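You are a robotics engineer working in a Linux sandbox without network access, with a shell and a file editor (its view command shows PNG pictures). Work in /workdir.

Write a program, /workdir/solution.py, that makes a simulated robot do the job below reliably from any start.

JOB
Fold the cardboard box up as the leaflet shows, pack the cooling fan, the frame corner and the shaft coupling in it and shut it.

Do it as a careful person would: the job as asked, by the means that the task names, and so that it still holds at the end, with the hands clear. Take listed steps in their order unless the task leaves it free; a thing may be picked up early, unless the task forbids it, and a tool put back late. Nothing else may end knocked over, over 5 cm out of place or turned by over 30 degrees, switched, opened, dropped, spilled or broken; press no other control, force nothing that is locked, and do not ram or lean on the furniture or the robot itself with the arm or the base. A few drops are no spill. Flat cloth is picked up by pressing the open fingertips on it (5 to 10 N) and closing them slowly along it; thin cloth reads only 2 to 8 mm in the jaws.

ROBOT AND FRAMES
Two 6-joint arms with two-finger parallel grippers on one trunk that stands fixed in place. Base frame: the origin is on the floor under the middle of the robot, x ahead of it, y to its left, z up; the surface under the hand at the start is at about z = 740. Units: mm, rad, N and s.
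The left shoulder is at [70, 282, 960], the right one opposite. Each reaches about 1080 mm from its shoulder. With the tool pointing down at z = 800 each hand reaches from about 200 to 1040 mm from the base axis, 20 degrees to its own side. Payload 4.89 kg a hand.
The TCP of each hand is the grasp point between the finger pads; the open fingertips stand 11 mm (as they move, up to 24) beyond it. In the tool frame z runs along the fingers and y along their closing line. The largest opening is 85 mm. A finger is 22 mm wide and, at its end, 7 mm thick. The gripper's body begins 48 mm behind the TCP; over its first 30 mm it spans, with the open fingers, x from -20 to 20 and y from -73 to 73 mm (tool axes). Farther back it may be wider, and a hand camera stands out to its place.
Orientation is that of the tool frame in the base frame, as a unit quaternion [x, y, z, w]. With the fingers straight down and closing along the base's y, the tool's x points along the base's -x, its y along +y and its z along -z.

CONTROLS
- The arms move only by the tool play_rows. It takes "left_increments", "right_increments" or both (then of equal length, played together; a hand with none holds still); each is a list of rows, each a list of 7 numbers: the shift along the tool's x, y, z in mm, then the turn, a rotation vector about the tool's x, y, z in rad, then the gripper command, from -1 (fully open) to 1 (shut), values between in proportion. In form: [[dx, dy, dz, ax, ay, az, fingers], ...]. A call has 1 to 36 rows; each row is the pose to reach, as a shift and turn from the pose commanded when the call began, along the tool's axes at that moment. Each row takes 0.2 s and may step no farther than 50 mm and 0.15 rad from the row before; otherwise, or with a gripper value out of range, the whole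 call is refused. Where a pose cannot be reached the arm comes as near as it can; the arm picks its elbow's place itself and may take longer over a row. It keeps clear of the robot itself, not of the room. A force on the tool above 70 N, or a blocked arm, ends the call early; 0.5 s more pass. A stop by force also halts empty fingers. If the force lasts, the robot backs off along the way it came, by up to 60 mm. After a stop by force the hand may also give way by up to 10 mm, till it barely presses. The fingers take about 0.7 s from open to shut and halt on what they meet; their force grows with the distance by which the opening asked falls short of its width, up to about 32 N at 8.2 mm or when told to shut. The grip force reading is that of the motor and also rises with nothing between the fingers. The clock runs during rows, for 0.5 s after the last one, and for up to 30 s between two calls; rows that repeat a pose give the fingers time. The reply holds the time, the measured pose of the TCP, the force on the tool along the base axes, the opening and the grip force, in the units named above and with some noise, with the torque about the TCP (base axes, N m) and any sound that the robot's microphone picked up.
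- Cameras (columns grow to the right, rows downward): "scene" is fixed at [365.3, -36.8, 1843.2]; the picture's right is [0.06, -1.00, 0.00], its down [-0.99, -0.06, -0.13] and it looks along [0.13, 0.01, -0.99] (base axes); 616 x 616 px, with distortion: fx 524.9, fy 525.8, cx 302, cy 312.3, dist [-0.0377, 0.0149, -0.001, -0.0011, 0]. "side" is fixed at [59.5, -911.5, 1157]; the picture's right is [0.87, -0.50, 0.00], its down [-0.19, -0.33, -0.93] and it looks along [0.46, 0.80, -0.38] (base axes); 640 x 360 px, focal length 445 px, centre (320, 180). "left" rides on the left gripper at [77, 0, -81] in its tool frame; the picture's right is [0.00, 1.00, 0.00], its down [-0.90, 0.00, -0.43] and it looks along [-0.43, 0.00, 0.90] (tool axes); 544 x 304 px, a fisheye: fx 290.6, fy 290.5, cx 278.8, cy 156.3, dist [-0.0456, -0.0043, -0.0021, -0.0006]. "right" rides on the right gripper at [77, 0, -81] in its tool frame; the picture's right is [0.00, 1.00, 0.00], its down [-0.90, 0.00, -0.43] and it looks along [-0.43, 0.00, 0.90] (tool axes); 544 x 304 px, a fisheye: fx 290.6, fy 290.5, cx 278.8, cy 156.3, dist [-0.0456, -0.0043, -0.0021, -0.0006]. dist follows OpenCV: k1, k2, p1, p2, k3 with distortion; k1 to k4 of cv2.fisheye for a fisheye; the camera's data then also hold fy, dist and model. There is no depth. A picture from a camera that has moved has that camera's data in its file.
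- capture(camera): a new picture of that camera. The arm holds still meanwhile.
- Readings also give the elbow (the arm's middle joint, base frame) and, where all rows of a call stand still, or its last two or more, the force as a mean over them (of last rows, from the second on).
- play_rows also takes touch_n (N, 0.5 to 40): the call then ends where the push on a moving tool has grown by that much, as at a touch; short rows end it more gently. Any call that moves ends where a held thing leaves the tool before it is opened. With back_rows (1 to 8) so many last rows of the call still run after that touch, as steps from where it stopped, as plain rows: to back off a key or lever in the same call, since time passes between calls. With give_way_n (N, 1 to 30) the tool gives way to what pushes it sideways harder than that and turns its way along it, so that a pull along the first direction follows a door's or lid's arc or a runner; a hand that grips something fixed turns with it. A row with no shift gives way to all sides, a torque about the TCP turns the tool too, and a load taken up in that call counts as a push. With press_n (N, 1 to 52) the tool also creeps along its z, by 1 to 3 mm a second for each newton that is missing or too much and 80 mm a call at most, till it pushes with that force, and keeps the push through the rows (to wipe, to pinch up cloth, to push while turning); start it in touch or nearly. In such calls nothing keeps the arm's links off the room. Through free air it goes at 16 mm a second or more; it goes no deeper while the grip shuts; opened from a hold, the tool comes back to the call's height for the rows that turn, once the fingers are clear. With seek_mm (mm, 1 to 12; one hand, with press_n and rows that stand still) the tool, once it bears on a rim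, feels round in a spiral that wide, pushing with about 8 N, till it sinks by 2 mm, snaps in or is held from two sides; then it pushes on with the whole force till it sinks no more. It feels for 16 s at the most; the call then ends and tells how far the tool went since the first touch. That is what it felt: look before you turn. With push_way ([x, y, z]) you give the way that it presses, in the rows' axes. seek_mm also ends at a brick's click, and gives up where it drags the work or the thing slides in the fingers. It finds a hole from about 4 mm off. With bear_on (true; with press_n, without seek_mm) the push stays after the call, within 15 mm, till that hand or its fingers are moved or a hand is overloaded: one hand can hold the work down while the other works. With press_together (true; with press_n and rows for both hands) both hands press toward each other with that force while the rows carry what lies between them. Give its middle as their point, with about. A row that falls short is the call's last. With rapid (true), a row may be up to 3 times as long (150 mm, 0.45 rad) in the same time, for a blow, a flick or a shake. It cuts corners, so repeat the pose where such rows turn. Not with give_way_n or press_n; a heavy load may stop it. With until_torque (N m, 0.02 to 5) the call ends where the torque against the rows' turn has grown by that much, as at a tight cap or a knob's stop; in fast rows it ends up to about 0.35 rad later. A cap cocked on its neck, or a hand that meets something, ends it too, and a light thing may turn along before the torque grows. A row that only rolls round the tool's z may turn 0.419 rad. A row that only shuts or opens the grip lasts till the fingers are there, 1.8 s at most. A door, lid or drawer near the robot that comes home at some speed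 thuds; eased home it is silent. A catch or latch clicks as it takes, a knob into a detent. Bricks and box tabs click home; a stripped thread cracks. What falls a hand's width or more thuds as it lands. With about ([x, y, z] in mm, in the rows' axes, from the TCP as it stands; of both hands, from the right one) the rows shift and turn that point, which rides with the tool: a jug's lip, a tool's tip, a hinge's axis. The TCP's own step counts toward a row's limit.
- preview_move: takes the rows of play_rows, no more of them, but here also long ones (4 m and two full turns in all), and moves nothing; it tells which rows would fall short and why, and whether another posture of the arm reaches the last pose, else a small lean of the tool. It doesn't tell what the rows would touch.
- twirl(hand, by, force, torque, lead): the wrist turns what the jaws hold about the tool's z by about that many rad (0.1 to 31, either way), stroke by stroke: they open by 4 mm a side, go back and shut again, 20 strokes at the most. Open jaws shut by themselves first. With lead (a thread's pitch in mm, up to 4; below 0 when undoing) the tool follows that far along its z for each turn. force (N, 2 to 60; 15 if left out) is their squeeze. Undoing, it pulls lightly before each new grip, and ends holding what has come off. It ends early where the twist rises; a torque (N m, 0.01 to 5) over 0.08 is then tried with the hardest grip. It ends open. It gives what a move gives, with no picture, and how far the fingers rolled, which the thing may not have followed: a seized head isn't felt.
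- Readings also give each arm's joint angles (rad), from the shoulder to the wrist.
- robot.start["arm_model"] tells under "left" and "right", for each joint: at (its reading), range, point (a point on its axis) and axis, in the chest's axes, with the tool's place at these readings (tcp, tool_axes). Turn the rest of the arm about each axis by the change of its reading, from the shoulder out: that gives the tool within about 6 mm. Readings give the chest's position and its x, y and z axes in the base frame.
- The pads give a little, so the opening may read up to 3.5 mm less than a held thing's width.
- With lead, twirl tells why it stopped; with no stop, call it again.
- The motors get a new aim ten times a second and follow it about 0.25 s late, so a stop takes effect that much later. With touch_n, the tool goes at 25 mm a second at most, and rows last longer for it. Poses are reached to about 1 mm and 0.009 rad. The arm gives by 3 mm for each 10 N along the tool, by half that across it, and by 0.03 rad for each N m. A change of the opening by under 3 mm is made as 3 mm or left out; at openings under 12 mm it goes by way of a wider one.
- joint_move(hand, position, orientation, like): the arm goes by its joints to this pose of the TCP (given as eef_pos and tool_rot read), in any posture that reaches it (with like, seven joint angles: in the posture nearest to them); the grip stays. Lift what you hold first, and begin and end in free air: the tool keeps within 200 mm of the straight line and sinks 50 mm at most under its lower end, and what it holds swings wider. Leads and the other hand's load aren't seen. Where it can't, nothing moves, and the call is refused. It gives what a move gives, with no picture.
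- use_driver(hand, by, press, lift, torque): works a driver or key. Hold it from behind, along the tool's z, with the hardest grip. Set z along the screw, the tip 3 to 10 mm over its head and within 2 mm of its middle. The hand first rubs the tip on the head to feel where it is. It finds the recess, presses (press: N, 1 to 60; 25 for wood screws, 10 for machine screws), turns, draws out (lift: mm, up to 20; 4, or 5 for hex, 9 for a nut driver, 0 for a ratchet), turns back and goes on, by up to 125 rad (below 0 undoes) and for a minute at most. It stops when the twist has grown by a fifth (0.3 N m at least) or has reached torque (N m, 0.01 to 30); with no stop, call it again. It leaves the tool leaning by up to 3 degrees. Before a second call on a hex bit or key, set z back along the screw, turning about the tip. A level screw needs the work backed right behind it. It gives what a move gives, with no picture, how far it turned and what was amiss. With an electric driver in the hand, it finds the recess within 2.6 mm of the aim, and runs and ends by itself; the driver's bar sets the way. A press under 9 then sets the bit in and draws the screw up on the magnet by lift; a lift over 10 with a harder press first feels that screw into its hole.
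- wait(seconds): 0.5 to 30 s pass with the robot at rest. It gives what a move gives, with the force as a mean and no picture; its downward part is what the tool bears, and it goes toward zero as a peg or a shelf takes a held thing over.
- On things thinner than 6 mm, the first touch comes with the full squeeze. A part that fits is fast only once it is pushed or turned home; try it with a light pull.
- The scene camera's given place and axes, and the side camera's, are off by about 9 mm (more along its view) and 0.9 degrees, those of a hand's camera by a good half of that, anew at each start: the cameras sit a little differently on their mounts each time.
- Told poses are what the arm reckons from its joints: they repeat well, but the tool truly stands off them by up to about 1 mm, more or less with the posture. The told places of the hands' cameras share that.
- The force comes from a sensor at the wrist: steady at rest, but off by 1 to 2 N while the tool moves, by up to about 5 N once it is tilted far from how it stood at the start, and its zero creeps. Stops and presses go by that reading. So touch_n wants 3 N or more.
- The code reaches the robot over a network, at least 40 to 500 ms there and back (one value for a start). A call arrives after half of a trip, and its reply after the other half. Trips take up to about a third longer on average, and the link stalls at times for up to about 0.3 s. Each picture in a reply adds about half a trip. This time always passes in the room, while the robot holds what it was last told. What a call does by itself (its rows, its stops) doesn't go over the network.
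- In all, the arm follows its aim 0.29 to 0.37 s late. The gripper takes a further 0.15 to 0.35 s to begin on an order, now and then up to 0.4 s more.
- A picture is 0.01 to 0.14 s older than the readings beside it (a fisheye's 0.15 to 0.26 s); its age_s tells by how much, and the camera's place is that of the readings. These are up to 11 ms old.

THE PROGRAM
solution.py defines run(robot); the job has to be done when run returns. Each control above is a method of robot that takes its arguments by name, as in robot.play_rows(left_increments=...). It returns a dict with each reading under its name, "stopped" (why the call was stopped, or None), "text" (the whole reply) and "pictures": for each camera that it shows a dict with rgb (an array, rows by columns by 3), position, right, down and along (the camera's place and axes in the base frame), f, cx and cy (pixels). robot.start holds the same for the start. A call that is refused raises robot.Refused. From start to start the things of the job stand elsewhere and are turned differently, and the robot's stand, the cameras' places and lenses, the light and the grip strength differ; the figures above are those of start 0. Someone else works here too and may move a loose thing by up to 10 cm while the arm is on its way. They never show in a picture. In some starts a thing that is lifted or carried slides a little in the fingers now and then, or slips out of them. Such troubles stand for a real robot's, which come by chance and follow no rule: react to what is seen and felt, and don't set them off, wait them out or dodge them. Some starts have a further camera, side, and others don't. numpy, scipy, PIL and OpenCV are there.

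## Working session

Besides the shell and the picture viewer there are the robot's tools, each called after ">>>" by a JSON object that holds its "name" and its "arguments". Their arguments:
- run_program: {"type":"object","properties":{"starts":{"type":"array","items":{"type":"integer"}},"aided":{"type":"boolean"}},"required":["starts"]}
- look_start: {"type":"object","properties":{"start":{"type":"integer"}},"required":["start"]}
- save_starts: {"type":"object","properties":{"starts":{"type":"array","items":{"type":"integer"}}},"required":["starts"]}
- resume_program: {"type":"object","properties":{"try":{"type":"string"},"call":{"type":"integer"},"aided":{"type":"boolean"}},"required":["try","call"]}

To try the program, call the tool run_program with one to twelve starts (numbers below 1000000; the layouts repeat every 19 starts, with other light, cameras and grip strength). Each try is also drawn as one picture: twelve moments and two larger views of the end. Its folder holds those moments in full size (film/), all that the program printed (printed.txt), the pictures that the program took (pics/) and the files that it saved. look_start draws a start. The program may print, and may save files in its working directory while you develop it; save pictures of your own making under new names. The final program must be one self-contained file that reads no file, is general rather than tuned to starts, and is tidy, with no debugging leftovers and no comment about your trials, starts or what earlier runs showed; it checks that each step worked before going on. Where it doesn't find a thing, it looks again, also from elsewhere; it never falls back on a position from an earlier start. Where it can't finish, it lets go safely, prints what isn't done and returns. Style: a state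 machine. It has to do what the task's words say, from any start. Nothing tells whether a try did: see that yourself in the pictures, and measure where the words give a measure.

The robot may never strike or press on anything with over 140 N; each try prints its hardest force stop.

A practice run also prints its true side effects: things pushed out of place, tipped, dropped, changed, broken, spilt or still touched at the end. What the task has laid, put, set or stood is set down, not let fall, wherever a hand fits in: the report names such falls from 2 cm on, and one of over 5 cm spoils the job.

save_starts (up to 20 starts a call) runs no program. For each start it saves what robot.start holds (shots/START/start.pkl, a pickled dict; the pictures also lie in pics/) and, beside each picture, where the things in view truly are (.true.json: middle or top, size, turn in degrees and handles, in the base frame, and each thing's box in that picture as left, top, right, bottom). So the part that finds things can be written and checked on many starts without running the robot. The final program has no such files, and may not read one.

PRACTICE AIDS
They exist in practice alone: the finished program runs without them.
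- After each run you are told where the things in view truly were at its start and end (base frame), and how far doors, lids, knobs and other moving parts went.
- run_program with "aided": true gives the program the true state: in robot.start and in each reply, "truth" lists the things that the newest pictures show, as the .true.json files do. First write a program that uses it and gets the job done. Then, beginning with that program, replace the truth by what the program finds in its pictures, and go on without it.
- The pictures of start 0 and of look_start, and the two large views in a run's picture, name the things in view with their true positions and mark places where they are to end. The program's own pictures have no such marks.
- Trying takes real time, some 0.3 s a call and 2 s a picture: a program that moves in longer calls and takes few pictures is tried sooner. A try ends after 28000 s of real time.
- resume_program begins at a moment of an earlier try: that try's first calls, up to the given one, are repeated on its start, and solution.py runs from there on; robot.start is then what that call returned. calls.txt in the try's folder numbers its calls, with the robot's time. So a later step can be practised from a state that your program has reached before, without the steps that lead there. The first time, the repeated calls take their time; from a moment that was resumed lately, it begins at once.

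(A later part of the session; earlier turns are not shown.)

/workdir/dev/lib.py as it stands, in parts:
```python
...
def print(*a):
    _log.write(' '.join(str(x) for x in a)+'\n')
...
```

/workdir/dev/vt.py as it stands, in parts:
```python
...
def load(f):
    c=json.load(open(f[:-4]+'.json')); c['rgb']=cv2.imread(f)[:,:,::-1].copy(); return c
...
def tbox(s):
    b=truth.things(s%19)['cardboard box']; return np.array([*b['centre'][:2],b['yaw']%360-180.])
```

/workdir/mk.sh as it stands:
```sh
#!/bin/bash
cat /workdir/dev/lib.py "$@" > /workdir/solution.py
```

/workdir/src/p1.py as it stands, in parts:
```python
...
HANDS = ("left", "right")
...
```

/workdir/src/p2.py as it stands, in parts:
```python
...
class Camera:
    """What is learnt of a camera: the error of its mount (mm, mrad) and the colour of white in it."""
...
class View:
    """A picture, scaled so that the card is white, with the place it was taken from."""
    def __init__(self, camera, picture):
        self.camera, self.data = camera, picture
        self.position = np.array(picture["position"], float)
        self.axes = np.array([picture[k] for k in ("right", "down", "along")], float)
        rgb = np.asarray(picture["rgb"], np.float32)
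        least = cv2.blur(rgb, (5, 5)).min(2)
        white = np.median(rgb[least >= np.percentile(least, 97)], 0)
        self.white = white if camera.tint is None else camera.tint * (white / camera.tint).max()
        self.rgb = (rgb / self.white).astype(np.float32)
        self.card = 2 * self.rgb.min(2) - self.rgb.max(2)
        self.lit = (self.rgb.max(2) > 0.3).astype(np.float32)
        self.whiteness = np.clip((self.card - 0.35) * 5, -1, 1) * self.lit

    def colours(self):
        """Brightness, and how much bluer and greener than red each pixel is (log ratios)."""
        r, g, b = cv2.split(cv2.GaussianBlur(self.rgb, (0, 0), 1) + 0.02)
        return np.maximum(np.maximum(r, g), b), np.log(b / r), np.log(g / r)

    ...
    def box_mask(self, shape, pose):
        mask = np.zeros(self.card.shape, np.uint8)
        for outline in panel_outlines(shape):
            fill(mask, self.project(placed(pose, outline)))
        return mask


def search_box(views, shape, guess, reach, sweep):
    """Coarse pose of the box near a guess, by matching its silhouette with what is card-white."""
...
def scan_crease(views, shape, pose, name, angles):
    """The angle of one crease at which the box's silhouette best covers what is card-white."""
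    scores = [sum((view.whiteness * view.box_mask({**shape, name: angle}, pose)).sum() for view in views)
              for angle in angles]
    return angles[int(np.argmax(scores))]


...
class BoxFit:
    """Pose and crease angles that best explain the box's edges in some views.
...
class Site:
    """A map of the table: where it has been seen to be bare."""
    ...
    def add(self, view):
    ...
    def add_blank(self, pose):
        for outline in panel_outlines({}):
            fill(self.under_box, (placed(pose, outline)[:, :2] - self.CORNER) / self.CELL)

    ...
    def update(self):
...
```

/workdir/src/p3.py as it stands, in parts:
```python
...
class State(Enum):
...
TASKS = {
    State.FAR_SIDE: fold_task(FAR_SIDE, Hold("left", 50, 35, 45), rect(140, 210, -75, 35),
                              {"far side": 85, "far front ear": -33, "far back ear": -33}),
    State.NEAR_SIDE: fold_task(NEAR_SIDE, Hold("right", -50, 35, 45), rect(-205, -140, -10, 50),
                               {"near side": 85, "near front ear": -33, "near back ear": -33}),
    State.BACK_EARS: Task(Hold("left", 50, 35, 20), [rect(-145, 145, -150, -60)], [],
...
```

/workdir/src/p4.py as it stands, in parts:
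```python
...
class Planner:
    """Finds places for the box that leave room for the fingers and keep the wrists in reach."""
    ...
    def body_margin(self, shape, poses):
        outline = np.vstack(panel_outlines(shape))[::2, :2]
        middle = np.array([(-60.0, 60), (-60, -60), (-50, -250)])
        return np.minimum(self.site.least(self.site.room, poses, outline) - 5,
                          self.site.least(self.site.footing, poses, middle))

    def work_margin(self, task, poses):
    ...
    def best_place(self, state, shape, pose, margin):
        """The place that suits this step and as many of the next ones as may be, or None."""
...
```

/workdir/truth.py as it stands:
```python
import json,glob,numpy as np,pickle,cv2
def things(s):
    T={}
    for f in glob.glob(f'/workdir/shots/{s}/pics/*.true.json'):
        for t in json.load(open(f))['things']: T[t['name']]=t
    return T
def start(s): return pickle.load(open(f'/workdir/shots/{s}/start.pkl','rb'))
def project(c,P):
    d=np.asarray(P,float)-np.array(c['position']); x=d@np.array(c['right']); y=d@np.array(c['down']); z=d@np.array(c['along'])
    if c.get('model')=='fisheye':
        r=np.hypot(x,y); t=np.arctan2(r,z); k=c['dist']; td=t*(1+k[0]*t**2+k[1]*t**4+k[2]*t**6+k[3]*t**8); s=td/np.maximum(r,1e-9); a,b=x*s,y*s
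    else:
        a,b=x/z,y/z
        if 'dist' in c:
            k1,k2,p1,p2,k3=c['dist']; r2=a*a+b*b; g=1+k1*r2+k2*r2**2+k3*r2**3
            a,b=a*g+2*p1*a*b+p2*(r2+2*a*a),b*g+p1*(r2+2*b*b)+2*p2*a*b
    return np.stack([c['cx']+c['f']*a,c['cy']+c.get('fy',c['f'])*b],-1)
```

```bash
cd /workdir && sed -n 150,260p dev/lib.py; cat dev/e8.py
```

```text
    P.play([at(195.5,P.zt+2,20)+(2,)]+[at(*p) for p in path[:3]]+[STILL]); A.show('chain 1')
    P.play([at(*p) for p in path[3:]]+[STILL]); A.show('chain up')
    P.play([at(62,94,0),at(48,82,0),at(42,68,0),STILL]); A.show('chain over')
    P.play([at(48,82,0),at(62,94,0),at(82,102,0),at(105,108,0),at(120,125,0),STILL]); A.show('released')
def front_down(A,h='left'):
    def at(y,z,phi,w):
        R=lean(YY,phi); return (np.array([0,y,z])+R@YY*w/2,R@DOWN,w)
    A.play(**{h:[at(150,125,20,60),at(148,82,20,60)+(3,),at(120,85,20,60),at(92,85,20,60),at(68,78,20,60),STILL]}); A.show('peg 1')
    A.play(**{h:[at(58,72,20,60),at(52,64,20,60),STILL]}); A.show('peg 2')
    A.play(**{h:[at(50,58,14,34)+(4,),STILL]}); A.show('peg 3')
    A.play(**{h:[at(52,40,5,33)+(3,),at(52,18,0,32)+(4,),STILL]}); A.show('peg 4')
    A.cap('left','right')
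    A.play(**{h:[([0,78.2,16],DOWN,18,3),STILL]}); A.show('peg 5')
    A.play(**{h:[([0,78.2,14],DOWN,0,3),STILL]}); A.show('peg 6')
    A.play(**{h:[([0,78.2,14],DOWN,40,3),STILL]}); A.show('open')
    A.cap('left','right')
def swap(A,holder,point,R,worker,wps,n=45):
    """worker leaves its hold and goes along wps, holder comes to press at point"""
    point=np.array(point,float); t=A.tip(worker)
    A.play(**{worker:[(t+ZZ*25,None,None,2),(np.array([t[0],t[1]+20*SIDE[worker],100]),None,None,2)]+wps+[(None,None,None,2)],
      holder:[(np.r_[A.tip(holder)[:2],100],None,None,2),(np.r_[point[:2],100]+YY*40*SIDE[holder],R,0,8),(point+ZZ*30,R,0,3),(point+ZZ*10,R,0,2),(None,None,None,2)]},step=45)
    A.sync(worker); A.sync(holder)
    press(A,holder,n); A.show('held')
def rx(deg): return rot('x',deg)
def chain(b,a,s,d):
    """point on the lid: back wall angle b, lid angle a, s along the lid, d towards its inner side -> (Y,z)"""
    y=-81.5-55.2*cs(b)[0]; z=1.5+55.2*cs(b)[1]; c,sn=cs(a+b)
    return y-s*c+d*sn, z+s*sn+d*c
def grip_front(A,extra={}):
    A.play(left=[([0,78.2,95],DOWN,40),STILL,([0,78.2,35],DOWN,40,3),([0,78.2,35],DOWN,0,1),STILL,STILL],**extra); A.show('grip wall')
def move(A,x,y,th=0):
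    A.setbox(x,y,th)
    A.play(left=[([0,78.2,35],DOWN,0,10),STILL,(None,None,35,1),STILL,([0,78.2,100],DOWN,35)]); A.show('moved')

def hold_rim(A,n=15,right=None):
    R=holdR('left',45)
    A.play(left=[([0,95,100],R,0),([0,84,70],R,0,2),([0,83,63],R,0,2),STILL],right=right,step=45); A.sync('left'); press(A,'left',n); A.show('held rim')
def wing_pose(b,w,up=0,a=0):
    y,z=chain(b,a,95+up*.8,18+up); return ([89.5,y,z],rx(-b-a)@lean(-YY,55)@CROSS['right'],w)
def push_pose(b,a,gap=0,s0=70):
    e=a+b; lam=np.interp(e,[37,65,105,180],[75,60,50,25]); y,z=chain(b,a,s0,-1.5-gap-7*abs(cs(lam+e-90)[0]))
    return ([0,y,z],lean(-YY,lam)@DOWN,0)
def wing_pose(b,w,up=0,a=0):
    y,z=chain(b,a,85+up*.7,18+up); return ([89.5,y,z],rx(-b-a)@lean(-YY,47)@CROSS['left'],w)
def cup_pose(a,p1=55,dz=38,gap=0):
    U=np.array(chain(90,a,p1,-1.5-gap)); D=np.array([-83.-gap,dz]); v=U-D; m=(U+D)/2
    return ([0,m[0],m[1]],lean(-YY,np.degrees(np.arctan2(v[1],v[0])))@DOWN,float(np.hypot(*v)))
def front_pose(y,z,lam=28,w=60):
    c,sn=cs(lam); return ([0,y+11*c,z-11*sn],lean(YY,lam)@CROSS['left'],w)
def flap_pt(a,f,d,gap=0):
    c,sn=cs(f); return chain(90,a,153.1+d*c+(1.5+gap)*sn,d*sn-(1.5+gap)*c)
def preview(A,**hands):
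    args={}
    for h,wps in hands.items():
        rows=[]
        for wp in wps:
            R=A.B@wp[1]; p=A.o+A.B@np.array(wp[0],float)-R[:,2]*tipz(wp[2])
            rows.append([float(x) for x in(*(A.R[h].T@(p-A.p[h])),*Rot.from_matrix(A.R[h].T@R).as_rotvec(),gcmd(wp[2]))])
        args[h+'_increments']=rows
    return A.robot.preview_move(**args)
def run(robot):
    A=Arms(robot); A.setbox(570.5,-88.5,0); A.w['right']=30; A.w['left']=0
    flap=Panel(A,'right','',-YY,289.8,46,XX*35,DOWN); flap.zt=.3
    flap.fold(105,r=37,dwell=2)
    A.play(left=[([0,-165,30],None,0,2),([0,-120,110],None,0,2)]); A.sync('left')
    RL=lean(-XX,12)@DOWN; g=wing_pose
    A.play(left=[([-60,78.2,95],RL,40),STILL,([-48,78.2,35],RL,40,3),([-48,78.2,35],RL,0,1),STILL,STILL],right=[([88,-260,100],lean(-YY,20)@CROSS['left'],40),g(0,40,50),STILL]); A.show('grip wall')
    A.play(right=[g(0,40)+(3,),g(0,0)+(1,),STILL]); A.show('wing gripped')
    A.play(right=[g(b,0) for b in np.linspace(0,92,16)[1:]]+[(None,None,None,20)]); A.show('raised'); A.cap('side')
    A.play(right=[g(b,0) for b in np.linspace(92,42,8)[1:]]+[STILL,(None,None,40,1),STILL,g(42,40,45),STILL]); A.show('released')
    p=lambda b,a,gap=0,s0=60: push_pose(b,a,gap,s0); f=front_pose
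    A.play(left=[(None,None,40,1),STILL,([-60,78.2,95],RL,40),f(110,100),f(90,48),f(83.5,48),STILL],right=[([60,-300,220],lean(-YY,30)@rot('z',-45)@DOWN,0),([0,-340,160],lean(-YY,60)@DOWN,0),([0,-300,90],lean(-YY,75)@DOWN,0),p(37,0,25,100),p(37,0,12),STILL]); A.show('behind'); A.cap('side')
    A.play(right=[p(45,2),p(60,5),p(75,10),p(90,15),p(90,28),p(90,40),STILL]); A.show('back up')
    A.play(right=[cup_pose(42)+(4,),STILL]); A.show('cup')
    A.play(right=[cup_pose(50),cup_pose(58),STILL]); A.show('cup 58'); A.cap('side','left')
    A.play(left=[f(115,55),f(125,110),f(*flap_pt(58,55,28,15)),STILL]); A.show('at flap'); A.cap('side','left')
    for seg in([(58,55),(59,65),(60,75)],[(61,85),(62,95),(63,105)],[(66,111),(69,112)],[(73,111),(77,109)]):
        A.play(left=[f(*flap_pt(a,q,np.interp(a,[63,77],[28,22])))+(2,) for a,q in seg]+[STILL],right=[cup_pose(a)+(2,) for a,q in seg]+[STILL]); A.show(f'flap {seg[-1]}')
    A.cap('side')
    A.play(left=[f(90,75),STILL]); A.show('flap let go')
    A.play(right=[cup_pose(84)+(2,),cup_pose(91)+(2,),STILL]); A.show('cup 91'); A.cap('side')
    A.play(right=[cup_pose(91,gap=15)+(3,),STILL]); A.show('let go')
    A.play(right=[(None,None,None,30)]); A.show('later')
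    A.cap('side','scene'); A.show('end')
```

```bash
cd /workdir && cat src/p1.py src/p2.py src/p3.py src/p4.py > tmp/sol.py && cat > tmp/t1.py <<'E'
import sys,glob,time; sys.path.insert(0,'/workdir'); sys.path.insert(0,'/workdir/tmp')
from sol import *
from dev.vt import *
class A:
    bases={'left':np.array([60,420.]),'right':np.array([60,-420.])}
    def can_reach(s,*a): return True
for s in (0,1,2,3,4,6,7,8,9,10):
    fs=sorted(glob.glob(f'runs/025_start{s}/pics/*.png')); fs=[f for f in fs if '/000' not in f and ('left' in f or 'right' in f)]
    cams={h:Camera(h) for h in HANDS}
    views=[View(cams['left' if 'left' in f else 'right'],load(f)) for f in fs[:6]]
    site=Site()
    for v in views: site.add(v)
    pose=tbox(s); site.add_blank(pose); site.update()
    P=Planner(A(),site); shape={}
    print('start',s,pose, [f.split('/')[-1][:-4] for f in fs[:6]] if s==0 else '')
    for st,task in TASKS.items():
        m=P.work_margin(task,[pose])[0]
        if m<0 or (shape and abs(pose[2])>22):
            t=time.time(); p=P.best_place(st,shape,pose,0)
            print('  ',st.name,round(float(m)),'->',p, None if p is None else (round(float(P.work_margin(task,[p])[0])),round(float(P.body_margin(shape,[p])[0]))),round(time.time()-t,1))
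            if p is not None: pose=p
        shape={**shape,**task.result}
E
python3 tmp/t1.py
```

```text
start 0 [ 424. -193.   -1.] ['004_right', '007_right', '009_right', '010_left', '013_left', '015_left']
   NEAR_SIDE -7 -> [ 540. -313.    0.] (36, 29) 1.4
start 1 [ 445. -116.   20.] 
   NEAR_SIDE -8 -> [ 510. -226.   10.] (22, 53) 1.3
start 2 [ 429. -149.   26.] 
   NEAR_SIDE -44 -> [ 570. -209.    0.] (83, 41) 1.3
start 3 [ 506. -252.   22.] 
   FAR_SIDE -4 -> [ 480. -282.   22.] (23, 23) 0.2
   NEAR_SIDE -34 -> [ 540. -332.    0.] (27, 40) 1.2
start 4 [ 482. -260.  -20.] 
   NEAR_SIDE -44 -> [ 560. -290.    0.] (28, 62) 1.2
start 6 [456. -87. -30.] 
   NEAR_SIDE -2 -> [ 560. -227.   10.] (76, 11) 1.3
   FLAP -13 -> [ 520. -197.    0.] (58, 64) 0.4
start 7 [ 423. -250.  -25.] 
   NEAR_SIDE 9 -> [ 450. -240.    0.] (13, 49) 1.3
   NEAR_WING -95 -> [ 530. -340.    0.] (20, 18) 0.5
start 8 [ 431. -305.   35.] 
   NEAR_SIDE -73 -> [ 530. -335.    0.] (17, 34) 1.2
start 9 [420. -55.   1.] 
   FAR_SIDE -17 -> [370. -55.   1.] (33, 39) 0.3
   NEAR_SIDE -36 -> [ 450. -225.    0.] (25, 27) 1.2
   NEAR_WING -99 -> [440.  65.   0.] (28, 55) 0.6
start 10 [ 459. -273.   22.] 
   NEAR_SIDE -50 -> [ 540. -353.    0.] (20, 28) 1.2
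```

>>> {"name": "run_program", "arguments": {"starts": [5], "aided": true}}

```text
start 5: the program ran to its end; ended at 264 s after 99 calls; force stops 0; side effects: none; picture: runs/026_start5/film.png
truly, at the start (base frame, mm): cardboard box middle [472.0, -186.0, 741.0], turned 174.0 degrees; cooling fan middle [669.0, 101.0, 758.0], turned -134.0 degrees; cardboard box inside top [472.0, -188.0, 743.0], turned 174.0 degrees; frame corner middle [613.0, 166.0, 762.0], turned -148.0 degrees; shaft coupling middle [558.0, 231.0, 763.0], turned -140.0 degrees; cardboard box left back ear middle [584.0, -307.0, 741.0], turned to 0.0 degrees (shut 90.0, open 0.0); cardboard box leaflet middle [812.0, -261.0, 873.0], turned -103.0 degrees; cardboard box left side middle [596.0, -200.0, 741.0], turned to 0.0 degrees (shut 90.0, open 0.0); cardboard box left lid wing middle [561.0, -414.0, 741.0], turned to 0.0 degrees (shut 90.0, open 0.0); cardboard box back wall middle [460.0, -294.0, 741.0], turned to -0.0 degrees (shut 90.0, open 0.0); spares board middle [613.0, 166.0, 744.0], turned -140.0 degrees; cardboard box lid middle [449.0, -398.0, 741.0], turned to 0.0 degrees (shut 90.0, open 0.0); cardboard box left front ear middle [608.0, -93.0, 741.0], turned to -0.0 degrees (shut 90.0, open 0.0); cardboard box lid flap middle [437.0, -497.0, 741.0], turned to 0.0 degrees (shut 90.0, open 0.0); cardboard box front wall middle [485.0, -77.0, 741.0], turned to -0.0 degrees (shut 90.0, open 0.0); cardboard box right back ear middle [337.0, -279.0, 741.0], turned to 0.0 degrees (shut 90.0, open 0.0)
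truly, at the end (base frame, mm): cardboard box middle [475.0, -171.0, 741.0], turned 174.0 degrees; cooling fan middle [669.0, 101.0, 758.0], turned -134.0 degrees; cardboard box inside top [474.0, -173.0, 743.0], turned 174.0 degrees; frame corner middle [613.0, 166.0, 762.0], turned -148.0 degrees; shaft coupling middle [558.0, 231.0, 763.0], turned -140.0 degrees; cardboard box front wall middle [487.0, -63.0, 742.0], turned to 0.1 degrees (shut 90.0, open 0.0); cardboard box wall top middle [490.0, -32.0, 742.0], turned to -0.0 degrees (shut 90.0, open 0.0); cardboard box lid middle [451.0, -383.0, 741.0], turned to 0.0 degrees (shut 90.0, open 0.0); cardboard box inner wall middle [494.0, -2.0, 742.0], turned to -0.0 degrees (shut 90.0, open 0.0); cardboard box right lid wing middle [338.0, -374.0, 742.0], turned to 0.1 degrees (shut 90.0, open 0.0); cardboard box right front ear middle [363.0, -51.0, 742.0], turned to 0.1 degrees (shut 90.0, open 0.0); cardboard box back wall middle [462.0, -280.0, 741.0], turned to -0.0 degrees (shut 90.0, open 0.0); cardboard box left front ear middle [598.0, -83.0, 770.0], turned to -37.6 degrees (shut 90.0, open 0.0); cardboard box right back ear middle [339.0, -264.0, 742.0], turned to 0.1 degrees (shut 90.0, open 0.0); cardboard box lid flap middle [440.0, -482.0, 742.0], turned to 0.0 degrees (shut 90.0, open 0.0); cardboard box left side middle [569.0, -182.0, 769.0], turned to 93.0 degrees (shut 90.0, open 0.0)
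truly, parts that move: cardboard box left back ear turns from 90 (shut) to 0 (open) degrees: 0 at the start, -37.6 to 0 on the way, -37.6 at the end; cardboard box left side turns from 90 (shut) to 0 (open) degrees: 0 at the start, 0 to 93.2 on the way, 93 at the end; cardboard box left lid wing turns from 90 (shut) to 0 (open) degrees: 0 at the start, 0 to 0.1 on the way, 0.1 at the end; cardboard box back wall turns from 90 (shut) to 0 (open) degrees: -0 at the start, -0 to 0.1 on the way, -0 at the end; cardboard box lid turns from 90 (shut) to 0 (open) degrees: 0 at the start, -0.1 to 0 on the way, 0 at the end; cardboard box left front ear turns from 90 (shut) to 0 (open) degrees: -0 at the start, -37.6 to -0 on the way, -37.6 at the end; cardboard box lid flap turns from 90 (shut) to 0 (open) degrees: 0 at the start, 0 to 0 on the way, 0 at the end; cardboard box front wall turns from 90 (shut) to 0 (open) degrees: -0 at the start, -0 to 0.1 on the way, 0.1 at the end
```

```bash
cd /workdir && cut -c1-230 runs/026_start5/log.txt | head -120
```

```text
== SURVEY #0 0s pics 0 
    #1 2s L [558.6 281.9 309.8] F[-0.2  0.1 -0.4] w85 R [ 602.4 -307.7  309.7] F[-0.3  0.  -0.5] w85  
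    #3 6s L [-22.8  87.7 235.4] F[-0.4  0.2  0.2] w85 R [ -22.7 -157.2  235.1] F[ 0.1 -0.2  0.3] w85  
    #6 13s L [-22.5 152.2 235.5] F[-0.2 -0.   0. ] w85 R [ -23.4 -223.1  235. ] F[-0.   0.1  0.1] w85  
    #9 17s L [-40.5 120.4 234.5] F[-0.4  0.5  0. ] w85 R [ -39.9 -189.7  234.8] F[ 0.  -0.2  0.2] w85  
  #11 17s fit l+r+l+r+l+r q1.00 [100. 100. 100. 100. 100. 100.] [ 473.  -186.2   -6.6] moved [ 1.   1.8 -0.6] err [ 1.  -0.2 -0.6]   0.3s
  sight cooling fan scene 0.75 [683.2 123.5] -42 err [14.2 22.5] yaw -134.0
  sight cooling fan left 0.59 [669.7  99.5] -42 err [ 0.7 -1.5] yaw -134.0
  sight cooling fan left 0.72 [671.2 101. ] -42 err [ 2.2 -0. ] yaw -134.0
  sight cooling fan left 0.15 [623.2  98. ] -3 err [-45.8  -3. ] yaw -134.0
  sight frame corner scene 0.79 [627.7 188. ] 33 err [14.7 22. ] yaw -148.0
  sight frame corner left 0.59 [615.7 164. ] 33 err [ 2.7 -2. ] yaw -148.0
  sight frame corner left 0.78 [615.7 164. ] 33 err [ 2.7 -2. ] yaw -148.0
  sight frame corner left 0.65 [614.2 164. ] 33 err [ 1.2 -2. ] yaw -148.0
  sight shaft coupling scene 0.61 [570.7 254. ] 0 err [12.7 23. ] yaw -140.0
  sight shaft coupling left 0.21 [656.2 -68.5] 0 err [  98.2 -299.5] yaw -140.0
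  sight shaft coupling left 0.21 [729.7 342.5] 0 err [171.7 111.5] yaw -140.0
  sight shaft coupling left 0.69 [560.2 228.5] 0 err [ 2.2 -2.5] yaw -140.0
== FAR_SIDE #11 17s pics 7 
    #13 24s L [ 0.2 57.6 82.5] F[1.4 0.7 0.4] w0  
    #14 28s L [ 0.5 50.1 16.4] F[1.6 0.4 0.4] w0  
    #15 30s L [ 0.5 50.3  5.6] F[1.4 0.5 2. ] w0 stopped in row 8 (left hand): touch 
    #16 33s L [ 0.5 50.2  4.2] F[-7.2  3.7 44.3] w0  
  #17 33s fit r q0.98 [98.] [ 473.1 -186.2   -6.6] moved [ 0.1 -0.  -0. ] err [ 0.1 -0.2 -0.6]   0.0s
    #18 39s R [146.4 -20.1  62.6] F[-0.3 -0.6  0.2] w30  
    #19 42s R [143.2 -20.1   9.6] F[-0.4 -0.6  0.6] w30  
    #20 44s R [143.3 -19.5   2.3] F[ 0.4 -0.6  1.9] w30 stopped in row 6 (right hand): touch 
    #21 46s R [133.5 -20.8   3.7] F[13.6  0.4  0.1] w32  
    #22 48s R [125.3 -20.9  30.4] F[11.6 -3.   2.3] w32  {'left side': 31}
    #23 50s R [139.7 -19.9  18.8] F[-0.3 -0.2  0.1] w30  {'left side': 10}
    #24 52s R [131.8 -20.3   7.5] F[ 6.  -1.1  0.7] w31  
    #25 60s R [ 92.  -19.8  89. ] F[-0.3 -0.3  0. ] w30  {'left back ear': -31, 'left side': 81, 'left front ear': -31}
    #26 65s R [ -39.9 -189.6  222.9] F[-0.3  0.1 -0.2] w85  
  #27 65s fit r q0.77 [77.] [ 473.4 -186.7   -6.8] moved [ 0.3 -0.5 -0.2] err [ 0.4 -0.7  0.2] {'far side': 69, 'far back ear': -29}  0.1s
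FAR_SIDE: the far side panel stands at 69 degrees
    #28 70s L [  0.4  59.7 111. ] F[ 1.8  0.5 -0.3] w0 R [ -39.7 -189.3  285.5] F[-0.6  0.2  0.2] w85  
    #29 72s L [-40.  120.3 221.8] F[ 0.1 -0.1 -0.1] w85 R [ -40.2 -190.4  235.3] F[-0.5 -0.2  0.6] w85  
  #31 72s fit l+r q0.91 [89. 92.] [ 473.4 -182.9   -6.6] moved [0.1 3.9 0.2] err [ 0.4 -0.9 -0.6] {'far side': 85}  0.1s
== FAR_SIDE #31 72s pics 11 
    #33 78s L [ 1.2 58.  82.3] F[2.1 0.  0.5] w0  
    #34 81s L [-0.2 49.8 15.9] F[2.  0.  0.6] w0  
    #35 84s L [-0.4 49.8  5.4] F[1.8 0.3 2.3] w0 stopped in row 9 (left hand): touch 
    #36 86s L [-0.3 49.9  4.2] F[-9.   6.5 45. ] w0  
  #37 86s fit r q0.90 [90.] [ 473.4 -183.    -6.7] moved [-0.1 -0.1 -0. ] err [ 0.4  0.  -0.7] {'far side': 85, 'far back ear': -29}  0.0s
    #38 92s R [145.9 -20.4  62.2] F[-0.8 -0.2  0.4] w30  
    #39 95s R [143.8 -19.5   9.9] F[-0.6  0.1  0.4] w30  
    #40 97s R [143.7 -19.8   3.2] F[-0.3 -0.2  0.6] w30 stopped in row 6 (right hand): touch 
    #41 100s R [134.8 -20.2   8.1] F[-0.  -0.6  0.3] w30  
    #42 108s R [ 95.9 -19.5  89.4] F[-0.3 -0.   0.2] w30  {'left back ear': -34, 'left side': 88, 'left front ear': -34}
    #43 112s R [ -39.7 -189.6  223. ] F[-0.2  0.3  0.1] w85  
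  #44 112s fit r q0.81 [81.] [ 474.1 -183.8   -6.8] moved [ 0.7 -0.8 -0.1] err [ 0.1 -0.8  0.2]   0.0s
FAR_SIDE: the far side panel stands at 31 degrees
    #45 118s L [ -0.5  59.7 110.8] F[2.1 0.1 0.4] w0 R [ -39.7 -189.6  285.8] F[-0.5 -0.1  0.3] w85  
    #46 120s L [-40.  119.8 222. ] F[ 0.5 -0.5 -0.1] w85 R [ -40.7 -189.5  235.3] F[-0.6  0.1  0.6] w85  
  #48 120s fit l+r q0.83 [82. 84.] [ 473.8 -180.6   -6.7] moved [-0.3  3.1  0.1] err [ 0.8 -0.6  0.3]   0.1s
== FAR_SIDE #48 120s pics 15 
    #50 125s L [ 0.6 57.6 82.7] F[2.2 0.5 0.7] w0  
    #51 129s L [ 0.3 50.  16.4] F[2.  0.5 0.6] w0  
    #52 132s L [ 0.2 49.9  5.5] F[ 2.3 -0.2  1.8] w0 stopped in row 8 (left hand): touch 
    #53 134s L [ 0.  49.8  4. ] F[-7.4  3.4 44.2] w0  
  #54 134s fit r q0.82 [82.] [ 473.9 -180.9   -6.7] moved [ 0.1 -0.2 -0. ] err [ 0.9 -0.9  0.3]   0.0s
    #55 140s R [146.  -20.8  61.6] F[-0.7 -0.1  0.3] w30  
    #56 143s R [144.1 -19.2  10.8] F[-0.6  0.   0.4] w30  
    #57 145s R [143.8 -19.3   2.5] F[ 0.3 -0.4  2.4] w30 stopped in row 6 (right hand): touch 
    #58 148s R [134.4 -20.    7.2] F[-0.2 -0.2  0.1] w30  
    #59 156s R [ 96.6 -20.3  90. ] F[-0.7  0.3  0.1] w30  {'left side': 90}
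    #60 160s R [ -39.7 -189.9  222.7] F[-0.5  0.3  0. ] w85  
  #61 160s fit r q0.81 [81.] [ 474.7 -181.    -6.8] moved [ 0.7 -0.2 -0.1] err [ 0.7 -0.   0.2]   0.0s
FAR_SIDE: the far side panel stands at 30 degrees
    #62 165s L [ -0.6  59.6 110.8] F[2.1 0.4 0.6] w0 R [ -40.2 -190.   285.9] F[-0.4 -0.1  0.3] w85  
    #63 168s L [-40.1 120.  221.8] F[0.4 0.1 0.1] w85 R [ -40.1 -190.   234.5] F[-0.4 -0.   0.4] w85  
  #65 168s fit l+r q0.82 [81. 83.] [ 474.3 -177.8   -6.7] moved [-0.3  3.3  0.2] err [ 0.3 -0.8  0.3]   0.1s
== FAR_SIDE #65 168s pics 19 
    #67 173s L [-0.4 58.2 81.8] F[2.4 0.4 1. ] w0  
    #68 176s L [ 0.1 49.7 16.5] F[2.1 0.5 0.6] w0  
    #69 179s L [ 0.2 49.9  5.4] F[2.5 0.2 2.4] w0 stopped in row 8 (left hand): touch 
    #70 181s L [ 0.2 49.6  4.3] F[-8.1  2.4 45. ] w0  
  #71 181s fit r q0.82 [82.] [ 474.4 -178.    -6.7] moved [ 0.1 -0.2 -0.1] err [ 0.4 -1.   0.3]   0.0s
    #72 188s R [145.7 -20.4  62. ] F[-0.6  0.1  0.3] w30  
    #73 190s R [144.1 -19.9   9.7] F[-0.8 -0.2  0.7] w30  
    #74 192s R [143.9 -20.    2.3] F[-0.1 -0.7  1.7] w30 stopped in row 6 (right hand): touch 
    #75 195s R [134.9 -19.5   7.7] F[-0.5 -0.2  0. ] w30  
    #76 203s R [ 96.3 -19.7  89.9] F[-0.4  0.1 -0.1] w30  {'left back ear': -36, 'left side': 92, 'left front ear': -37}
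    #77 208s R [ -39.1 -189.7  222.5] F[-0.5  0.3  0.3] w85  
  #78 208s fit r q0.80 [80.] [ 475.1 -178.2   -6.8] moved [ 0.7 -0.2 -0.1] err [ 1.1 -0.2  0.2]   0.0s
FAR_SIDE: the far side panel stands at 50 degrees
    #79 213s L [ -0.5  59.8 111.3] F[1.9 0.4 0.9] w0 R [ -39.6 -190.2  285.6] F[-0.3  0.1 -0.1] w85  
    #80 215s L [-40.1 119.  221.6] F[ 0.3 -0.3  0.4] w85 R [ -39.5 -189.9  235. ] F[-0.6  0.1  0.4] w85  
  #82 215s fit l+r q0.82 [81. 82.] [ 474.9 -175.    -6.7] moved [-0.2  3.2  0.1] err [ 0.9 -1.  -0.7]   0.1s
== FAR_SIDE #82 215s pics 23 
    #84 220s L [ 0.5 57.6 83.2] F[2.1 0.8 0.7] w0  
    #85 224s L [ 0.2 49.8 16.3] F[2.1 0.5 1. ] w0  
    #86 226s L [ 0.3 49.8  5.5] F[ 2.4 -0.2  1.9] w0 stopped in row 8 (left hand): touch 
    #87 229s L [ 0.4 49.8  4.2] F[-7.5  2.5 44.2] w0  
  #88 229s fit r q0.80 [80.] [ 475.  -175.2   -6.7] moved [ 0.1 -0.3 -0. ] err [ 1.  -0.2  0.3]   0.0s
    #89 235s R [145.8 -20.4  62.2] F[-0.7  0.1  0.3] w30  
    #90 238s R [143.7 -19.7  10.5] F[-0.3  0.1  0.7] w30  
    #91 240s R [144.  -19.9   2.6] F[0.1 0.1 2.1] w30 stopped in row 6 (right hand): touch 
    #92 243s R [134.4 -19.7   7.3] F[-0.6  0.2 -0.1] w30  
    #93 251s R [ 96.1 -20.4  89.8] F[-0.9  0.4  0.2] w30  {'left back ear': -38}
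    #94 255s R [ -40.7 -189.4  222.1] F[-0.5  1.   0.1] w85  
  #95 255s fit r q0.81 [81.] [ 475.6 -175.2   -6.8] moved [ 0.6  0.1 -0.1] err [ 0.6 -0.2  0.2]   0.0s
FAR_SIDE: the far side panel stands at 30 degrees
    #96 259s L [  0.2  59.3 110.4] F[1.9 0.4 0.5] w0 R [ -39.5 -189.8  284.1] F[-0.7  0.4 -0.1] w85  
    #97 262s L [-40.  120.5 222.4] F[ 0.3  0.1 -0.3] w85 R [ -40.7 -190.4  235.3] F[-0.7  0.3  0.5] w85  
  #99 262s fit l+r q0.83 [82. 84.] [ 475.4 -171.8   -6.6] moved [-0.3  3.4  0.2] err [ 0.4 -0.8 -0.6]   0.1s
Not done: FAR_SIDE, NEAR_SIDE, BACK_EARS, FRONT_EARS, FRONT_WALL, INNER_WALL, FAR_WING, NEAR_WING, FLAP, BACK_WALL, PACK, SHUT
== end #99 262s pics 27 {'FAR_SIDE0': 5}
```

```bash
cd /workdir && ls runs/026_start5/pics | head -30 | tr '\n' ' '; python3 mont.py -1 right,left 2 700 6 12
```

```text
000_left.json 000_left.png 000_right.json 000_right.png 000_scene.json 000_scene.png 000_side.json 000_side.png 002_scene.json 002_scene.png 004_left.json 004_left.png 005_right.json 005_right.png 008_left.json 008_left.png 010_right.json 010_right.png 012_left.json 012_left.png 013_right.json 013_right.png 022_right.json 022_right.png 036_right.json 036_right.png 040_left.json 040_left.png 041_right.json 041_right.png /workdir/runs/026_start5 6
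```

View /workdir/tmp/a.png

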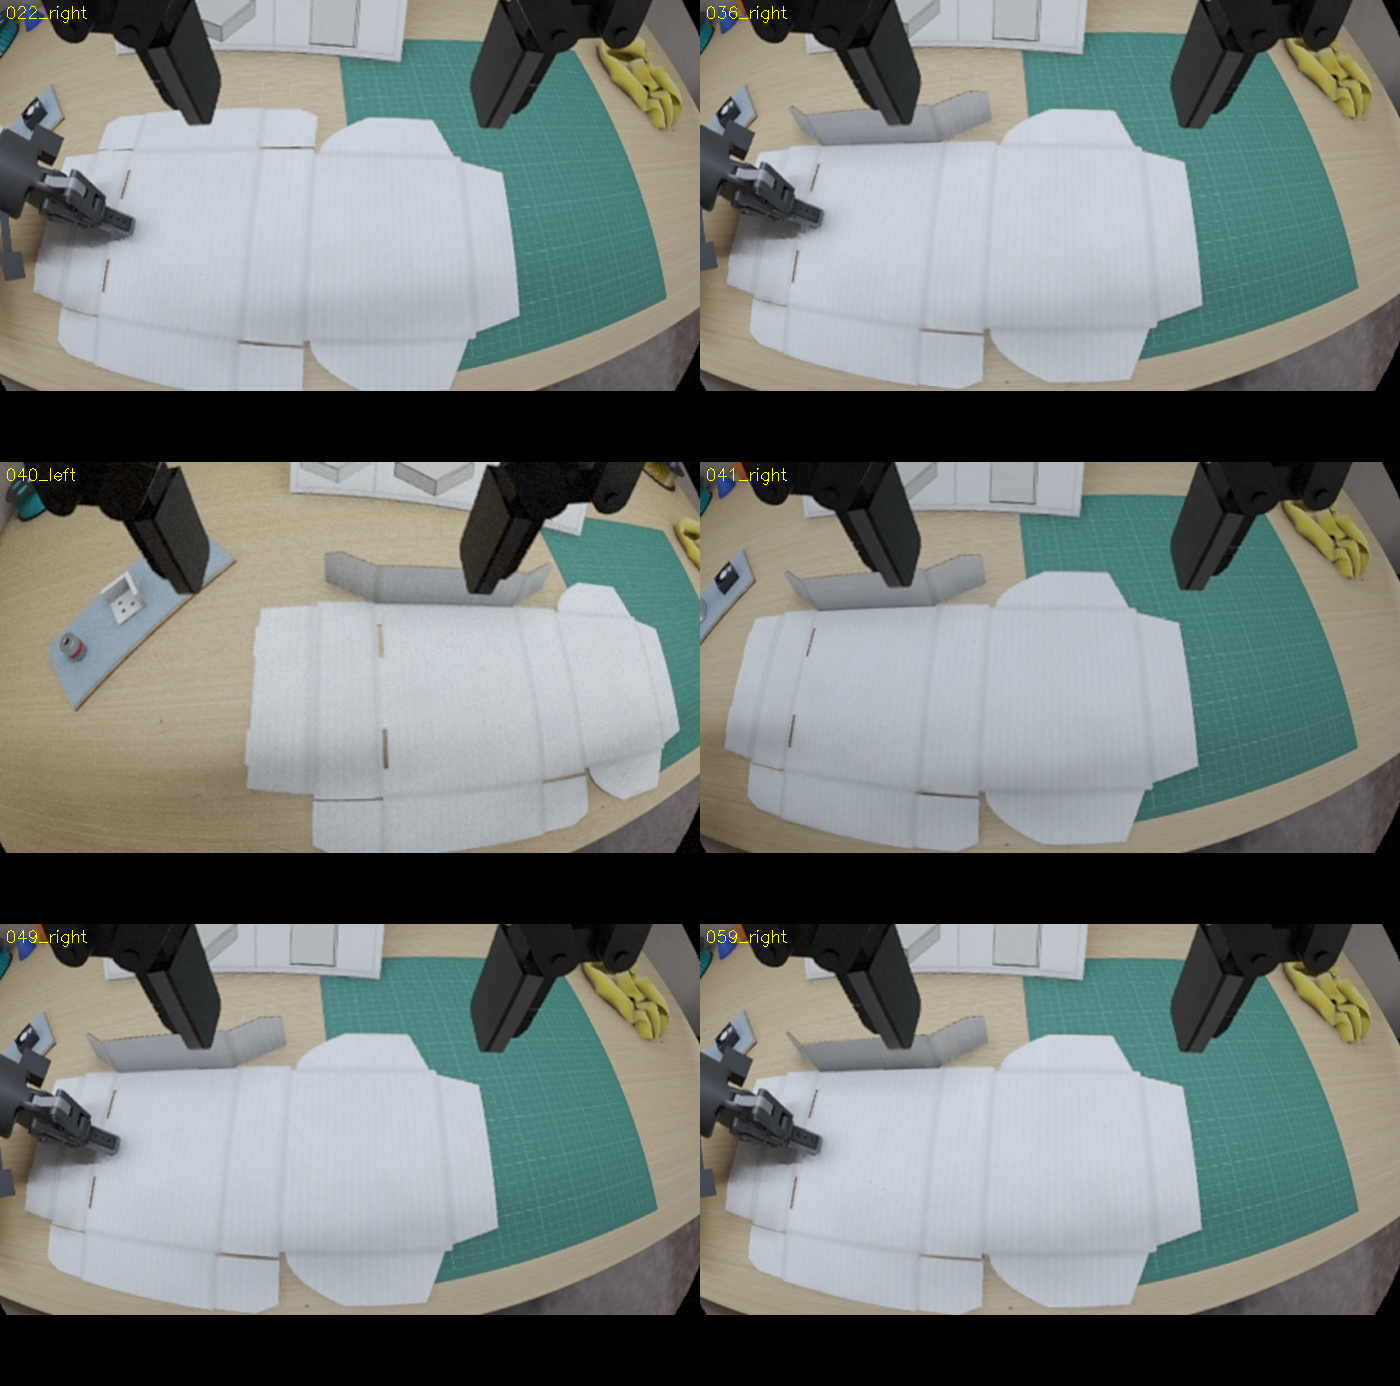

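```bash
cd /workdir && cat > tmp/t2.py <<'E'
import sys,glob,time; sys.path.insert(0,'/workdir'); sys.path.insert(0,'/workdir/tmp')
from sol import *
from dev.vt import *
fs=['runs/026_start5/pics/036_right.png','runs/026_start5/pics/040_left.png']+[sorted(glob.glob(f'runs/025_start{s}/pics/*_{h}.png'))[3] for s,h in((0,'right'),(3,'right'),(8,'left'),(9,'right'))]+sorted(glob.glob('runs/023_start5/pics/*left.png'))[1:3]
rows=[]
for f in fs:
    v=View(Camera('left'),load(f))
    rgb=cv2.GaussianBlur(v.rgb,(0,0),0.7)
    lo,hi=rgb.min(2),rgb.max(2)
    new=np.minimum(lo/0.5,1)-2.2*(hi-lo)
    g=lambda a:cv2.applyColorMap((np.clip(a,0,1)*255).astype(np.uint8),cv2.COLORMAP_JET)
    rows.append(np.hstack([v.data['rgb'][...,::-1],g(v.card),g(new)]))
cv2.imwrite('tmp/a.png',cv2.resize(np.vstack(rows),None,fx=.7,fy=.7,interpolation=cv2.INTER_AREA))
E
python3 tmp/t2.py
```

```text
(no output)
```

View /workdir/tmp/a.png

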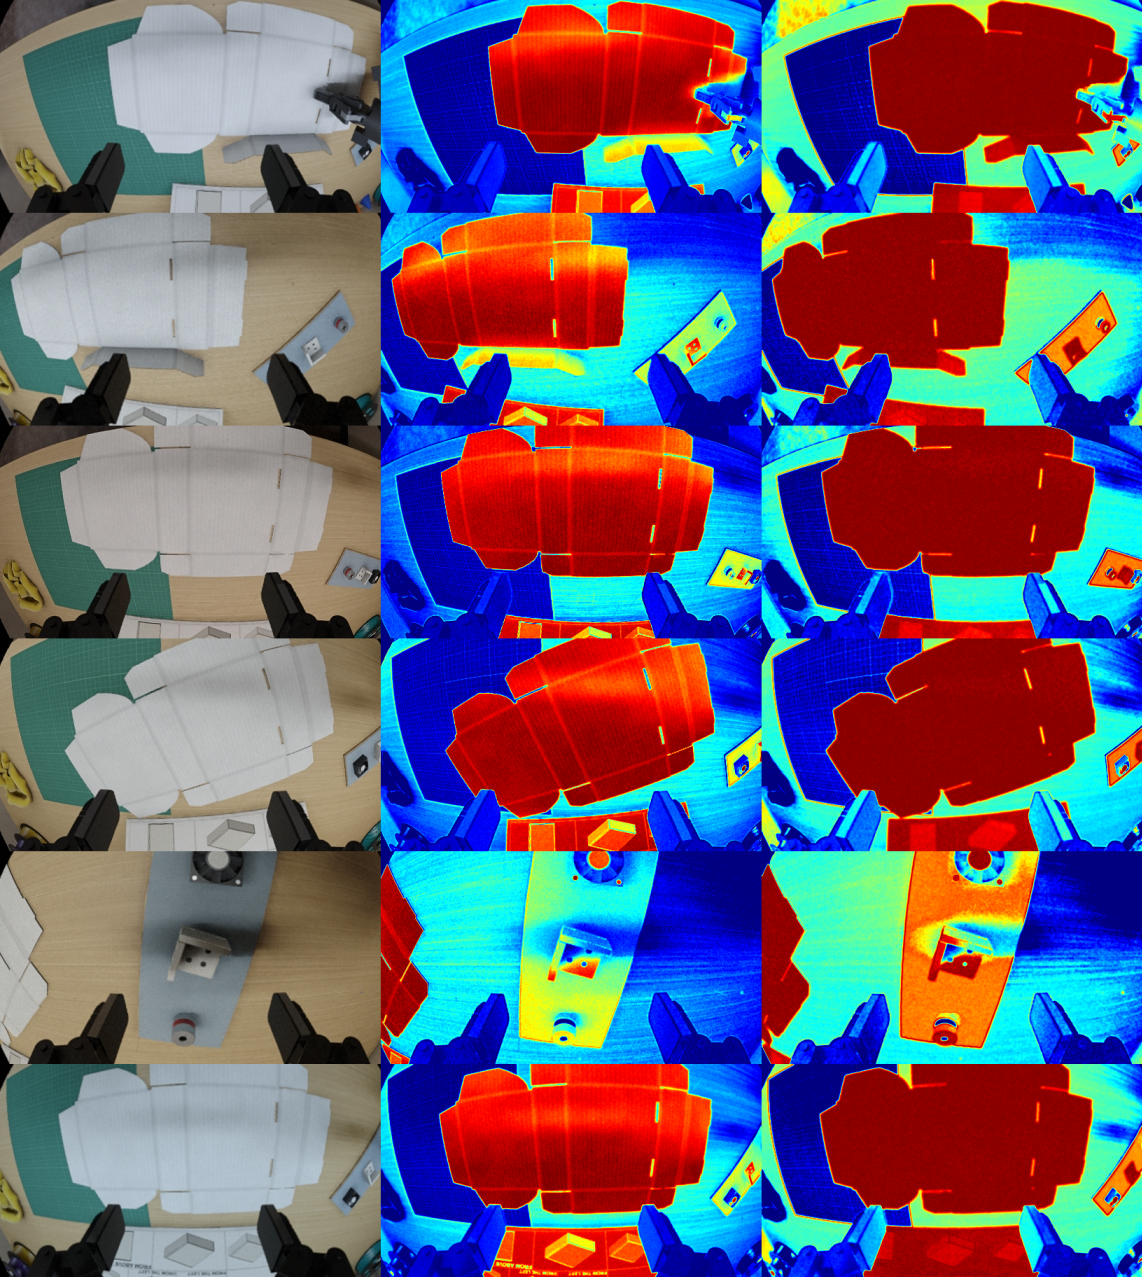

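```bash
cd /workdir && python3 - <<'E'
p='src/p2.py'; s=open(p).read()
a=s.index("        self.card = 2 * self.rgb.min(2)"); b=s.index("    def colours(self):")
s=s[:a]+"""        smooth = cv2.GaussianBlur(self.rgb, (0, 0), 0.6)
        low, high = smooth.min(2), smooth.max(2)
        neutral = np.minimum(low / 0.4, 1) - 2.5 * (high - low) / (high + 0.1)
        self.card = low - high / 2 + neutral / 2
        self.lit = (high > 0.25).astype(np.float32)
        self.whiteness = np.clip((neutral - 0.68) * 5, -1, 1) * self.lit

"""+s[b:]
open(p,'w').write(s)
E
cat src/p1.py src/p2.py src/p3.py src/p4.py > tmp/sol.py; cat > tmp/t3.py <<'E'
import sys,glob,time,pickle,zlib,base64; sys.path.insert(0,'/workdir'); sys.path.insert(0,'/workdir/tmp')
from sol import *
from dev.vt import *
import truth
np.set_printoptions(precision=1,suppress=True,linewidth=200)
sn=pickle.loads(zlib.decompress(base64.b64decode(open('runs/026_start5/snap_11_FAR_SIDE.b64','rb').read())))
cams={h:Camera(h) for h in HANDS}
for h in HANDS: cams[h].fix,cams[h].tint=sn['cams'][h]
for f,y in (('036_right',-186.5),('040_left',-183),('041_right',-183),('059_right',-183.8)):
    v=View(cams[f[4:]],load(f'runs/026_start5/pics/{f}.png'))
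    shape=dict(TASKS[State.FAR_SIDE].result); pose=np.array([473.5,y,-6.6])
    print(f,[int((v.whiteness*v.box_mask({**shape,'far side':a},pose)).sum()-(v.whiteness*v.box_mask({**shape,'far side':120},pose)).sum()) for a in range(0,121,10)])
    shape['far side']=scan_crease([v],shape,pose,'far side',range(0,121,5)); F=BoxFit([v],shape,pose); print(F.quality,F.pose,{k:round(a) for k,a in F.shape.items()})
for s in range(19):
    v=View(Camera('scene'),truth.start(s)['pictures']['scene']); print(s,search_box([v],{},np.array([480,-100,0.]),400,180)-tbox(s),end='; ')
E
python3 tmp/t3.py
```

```text
036_right [2050, 2050, 1993, 1940, 1903, 1960, 2147, 2415, 2820, 2759, 2055, 1053, 0]
0.98 [ 473.5 -187.    -6.8] {'far side': 86, 'far front ear': -32, 'far back ear': -31}
040_left [2455, 2345, 2226, 2103, 2016, 2093, 2305, 2670, 3208, 3222, 2328, 1312, 0]
0.9493670886075949 [ 473.5 -183.1   -6.6] {'far side': 86, 'far front ear': -32, 'far back ear': -31}
041_right [2057, 2055, 2005, 1944, 1895, 1962, 2123, 2421, 2821, 2771, 2091, 1083, 0]
0.98828125 [ 473.4 -183.    -6.6] {'far side': 85, 'far front ear': -32, 'far back ear': -32}
059_right [1477, 1386, 1264, 1131, 1030, 1085, 1236, 1501, 1920, 2486, 2013, 1029, 0]
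0.9916666666666667 [ 474.  -184.    -6.8] {'far side': 92, 'far front ear': -34, 'far back ear': -33}
0 [8. 5. 1.]; 1 [-9.  4. -2.]; 2 [-1.  9.  1.]; 3 [-6.  8. -1.]; 4 [ 10. -20.  -1.]; 5 [12. 18.  0.]; 6 [  8. -13.   0.]; 7 [5. 6. 1.]; 8 [-7. -3. -2.]; 9 [-24.  23.   2.]; 10 [-15. -15.  -1.]; 11 [-10.  -3.  -1.]; 12 [11. -1.  1.]; 13 [0. 8. 0.]; 14 [ 8. -1. -1.]; 15 [ 8.  6. -2.]; 16 [-1. -3.  1.]; 17 [-2. -2.  0.]; 18 [12.  9.  1.]; 
```

```bash
cd /workdir && ./mk.sh "VERBOSE=2"
```

```text
(no output)
```

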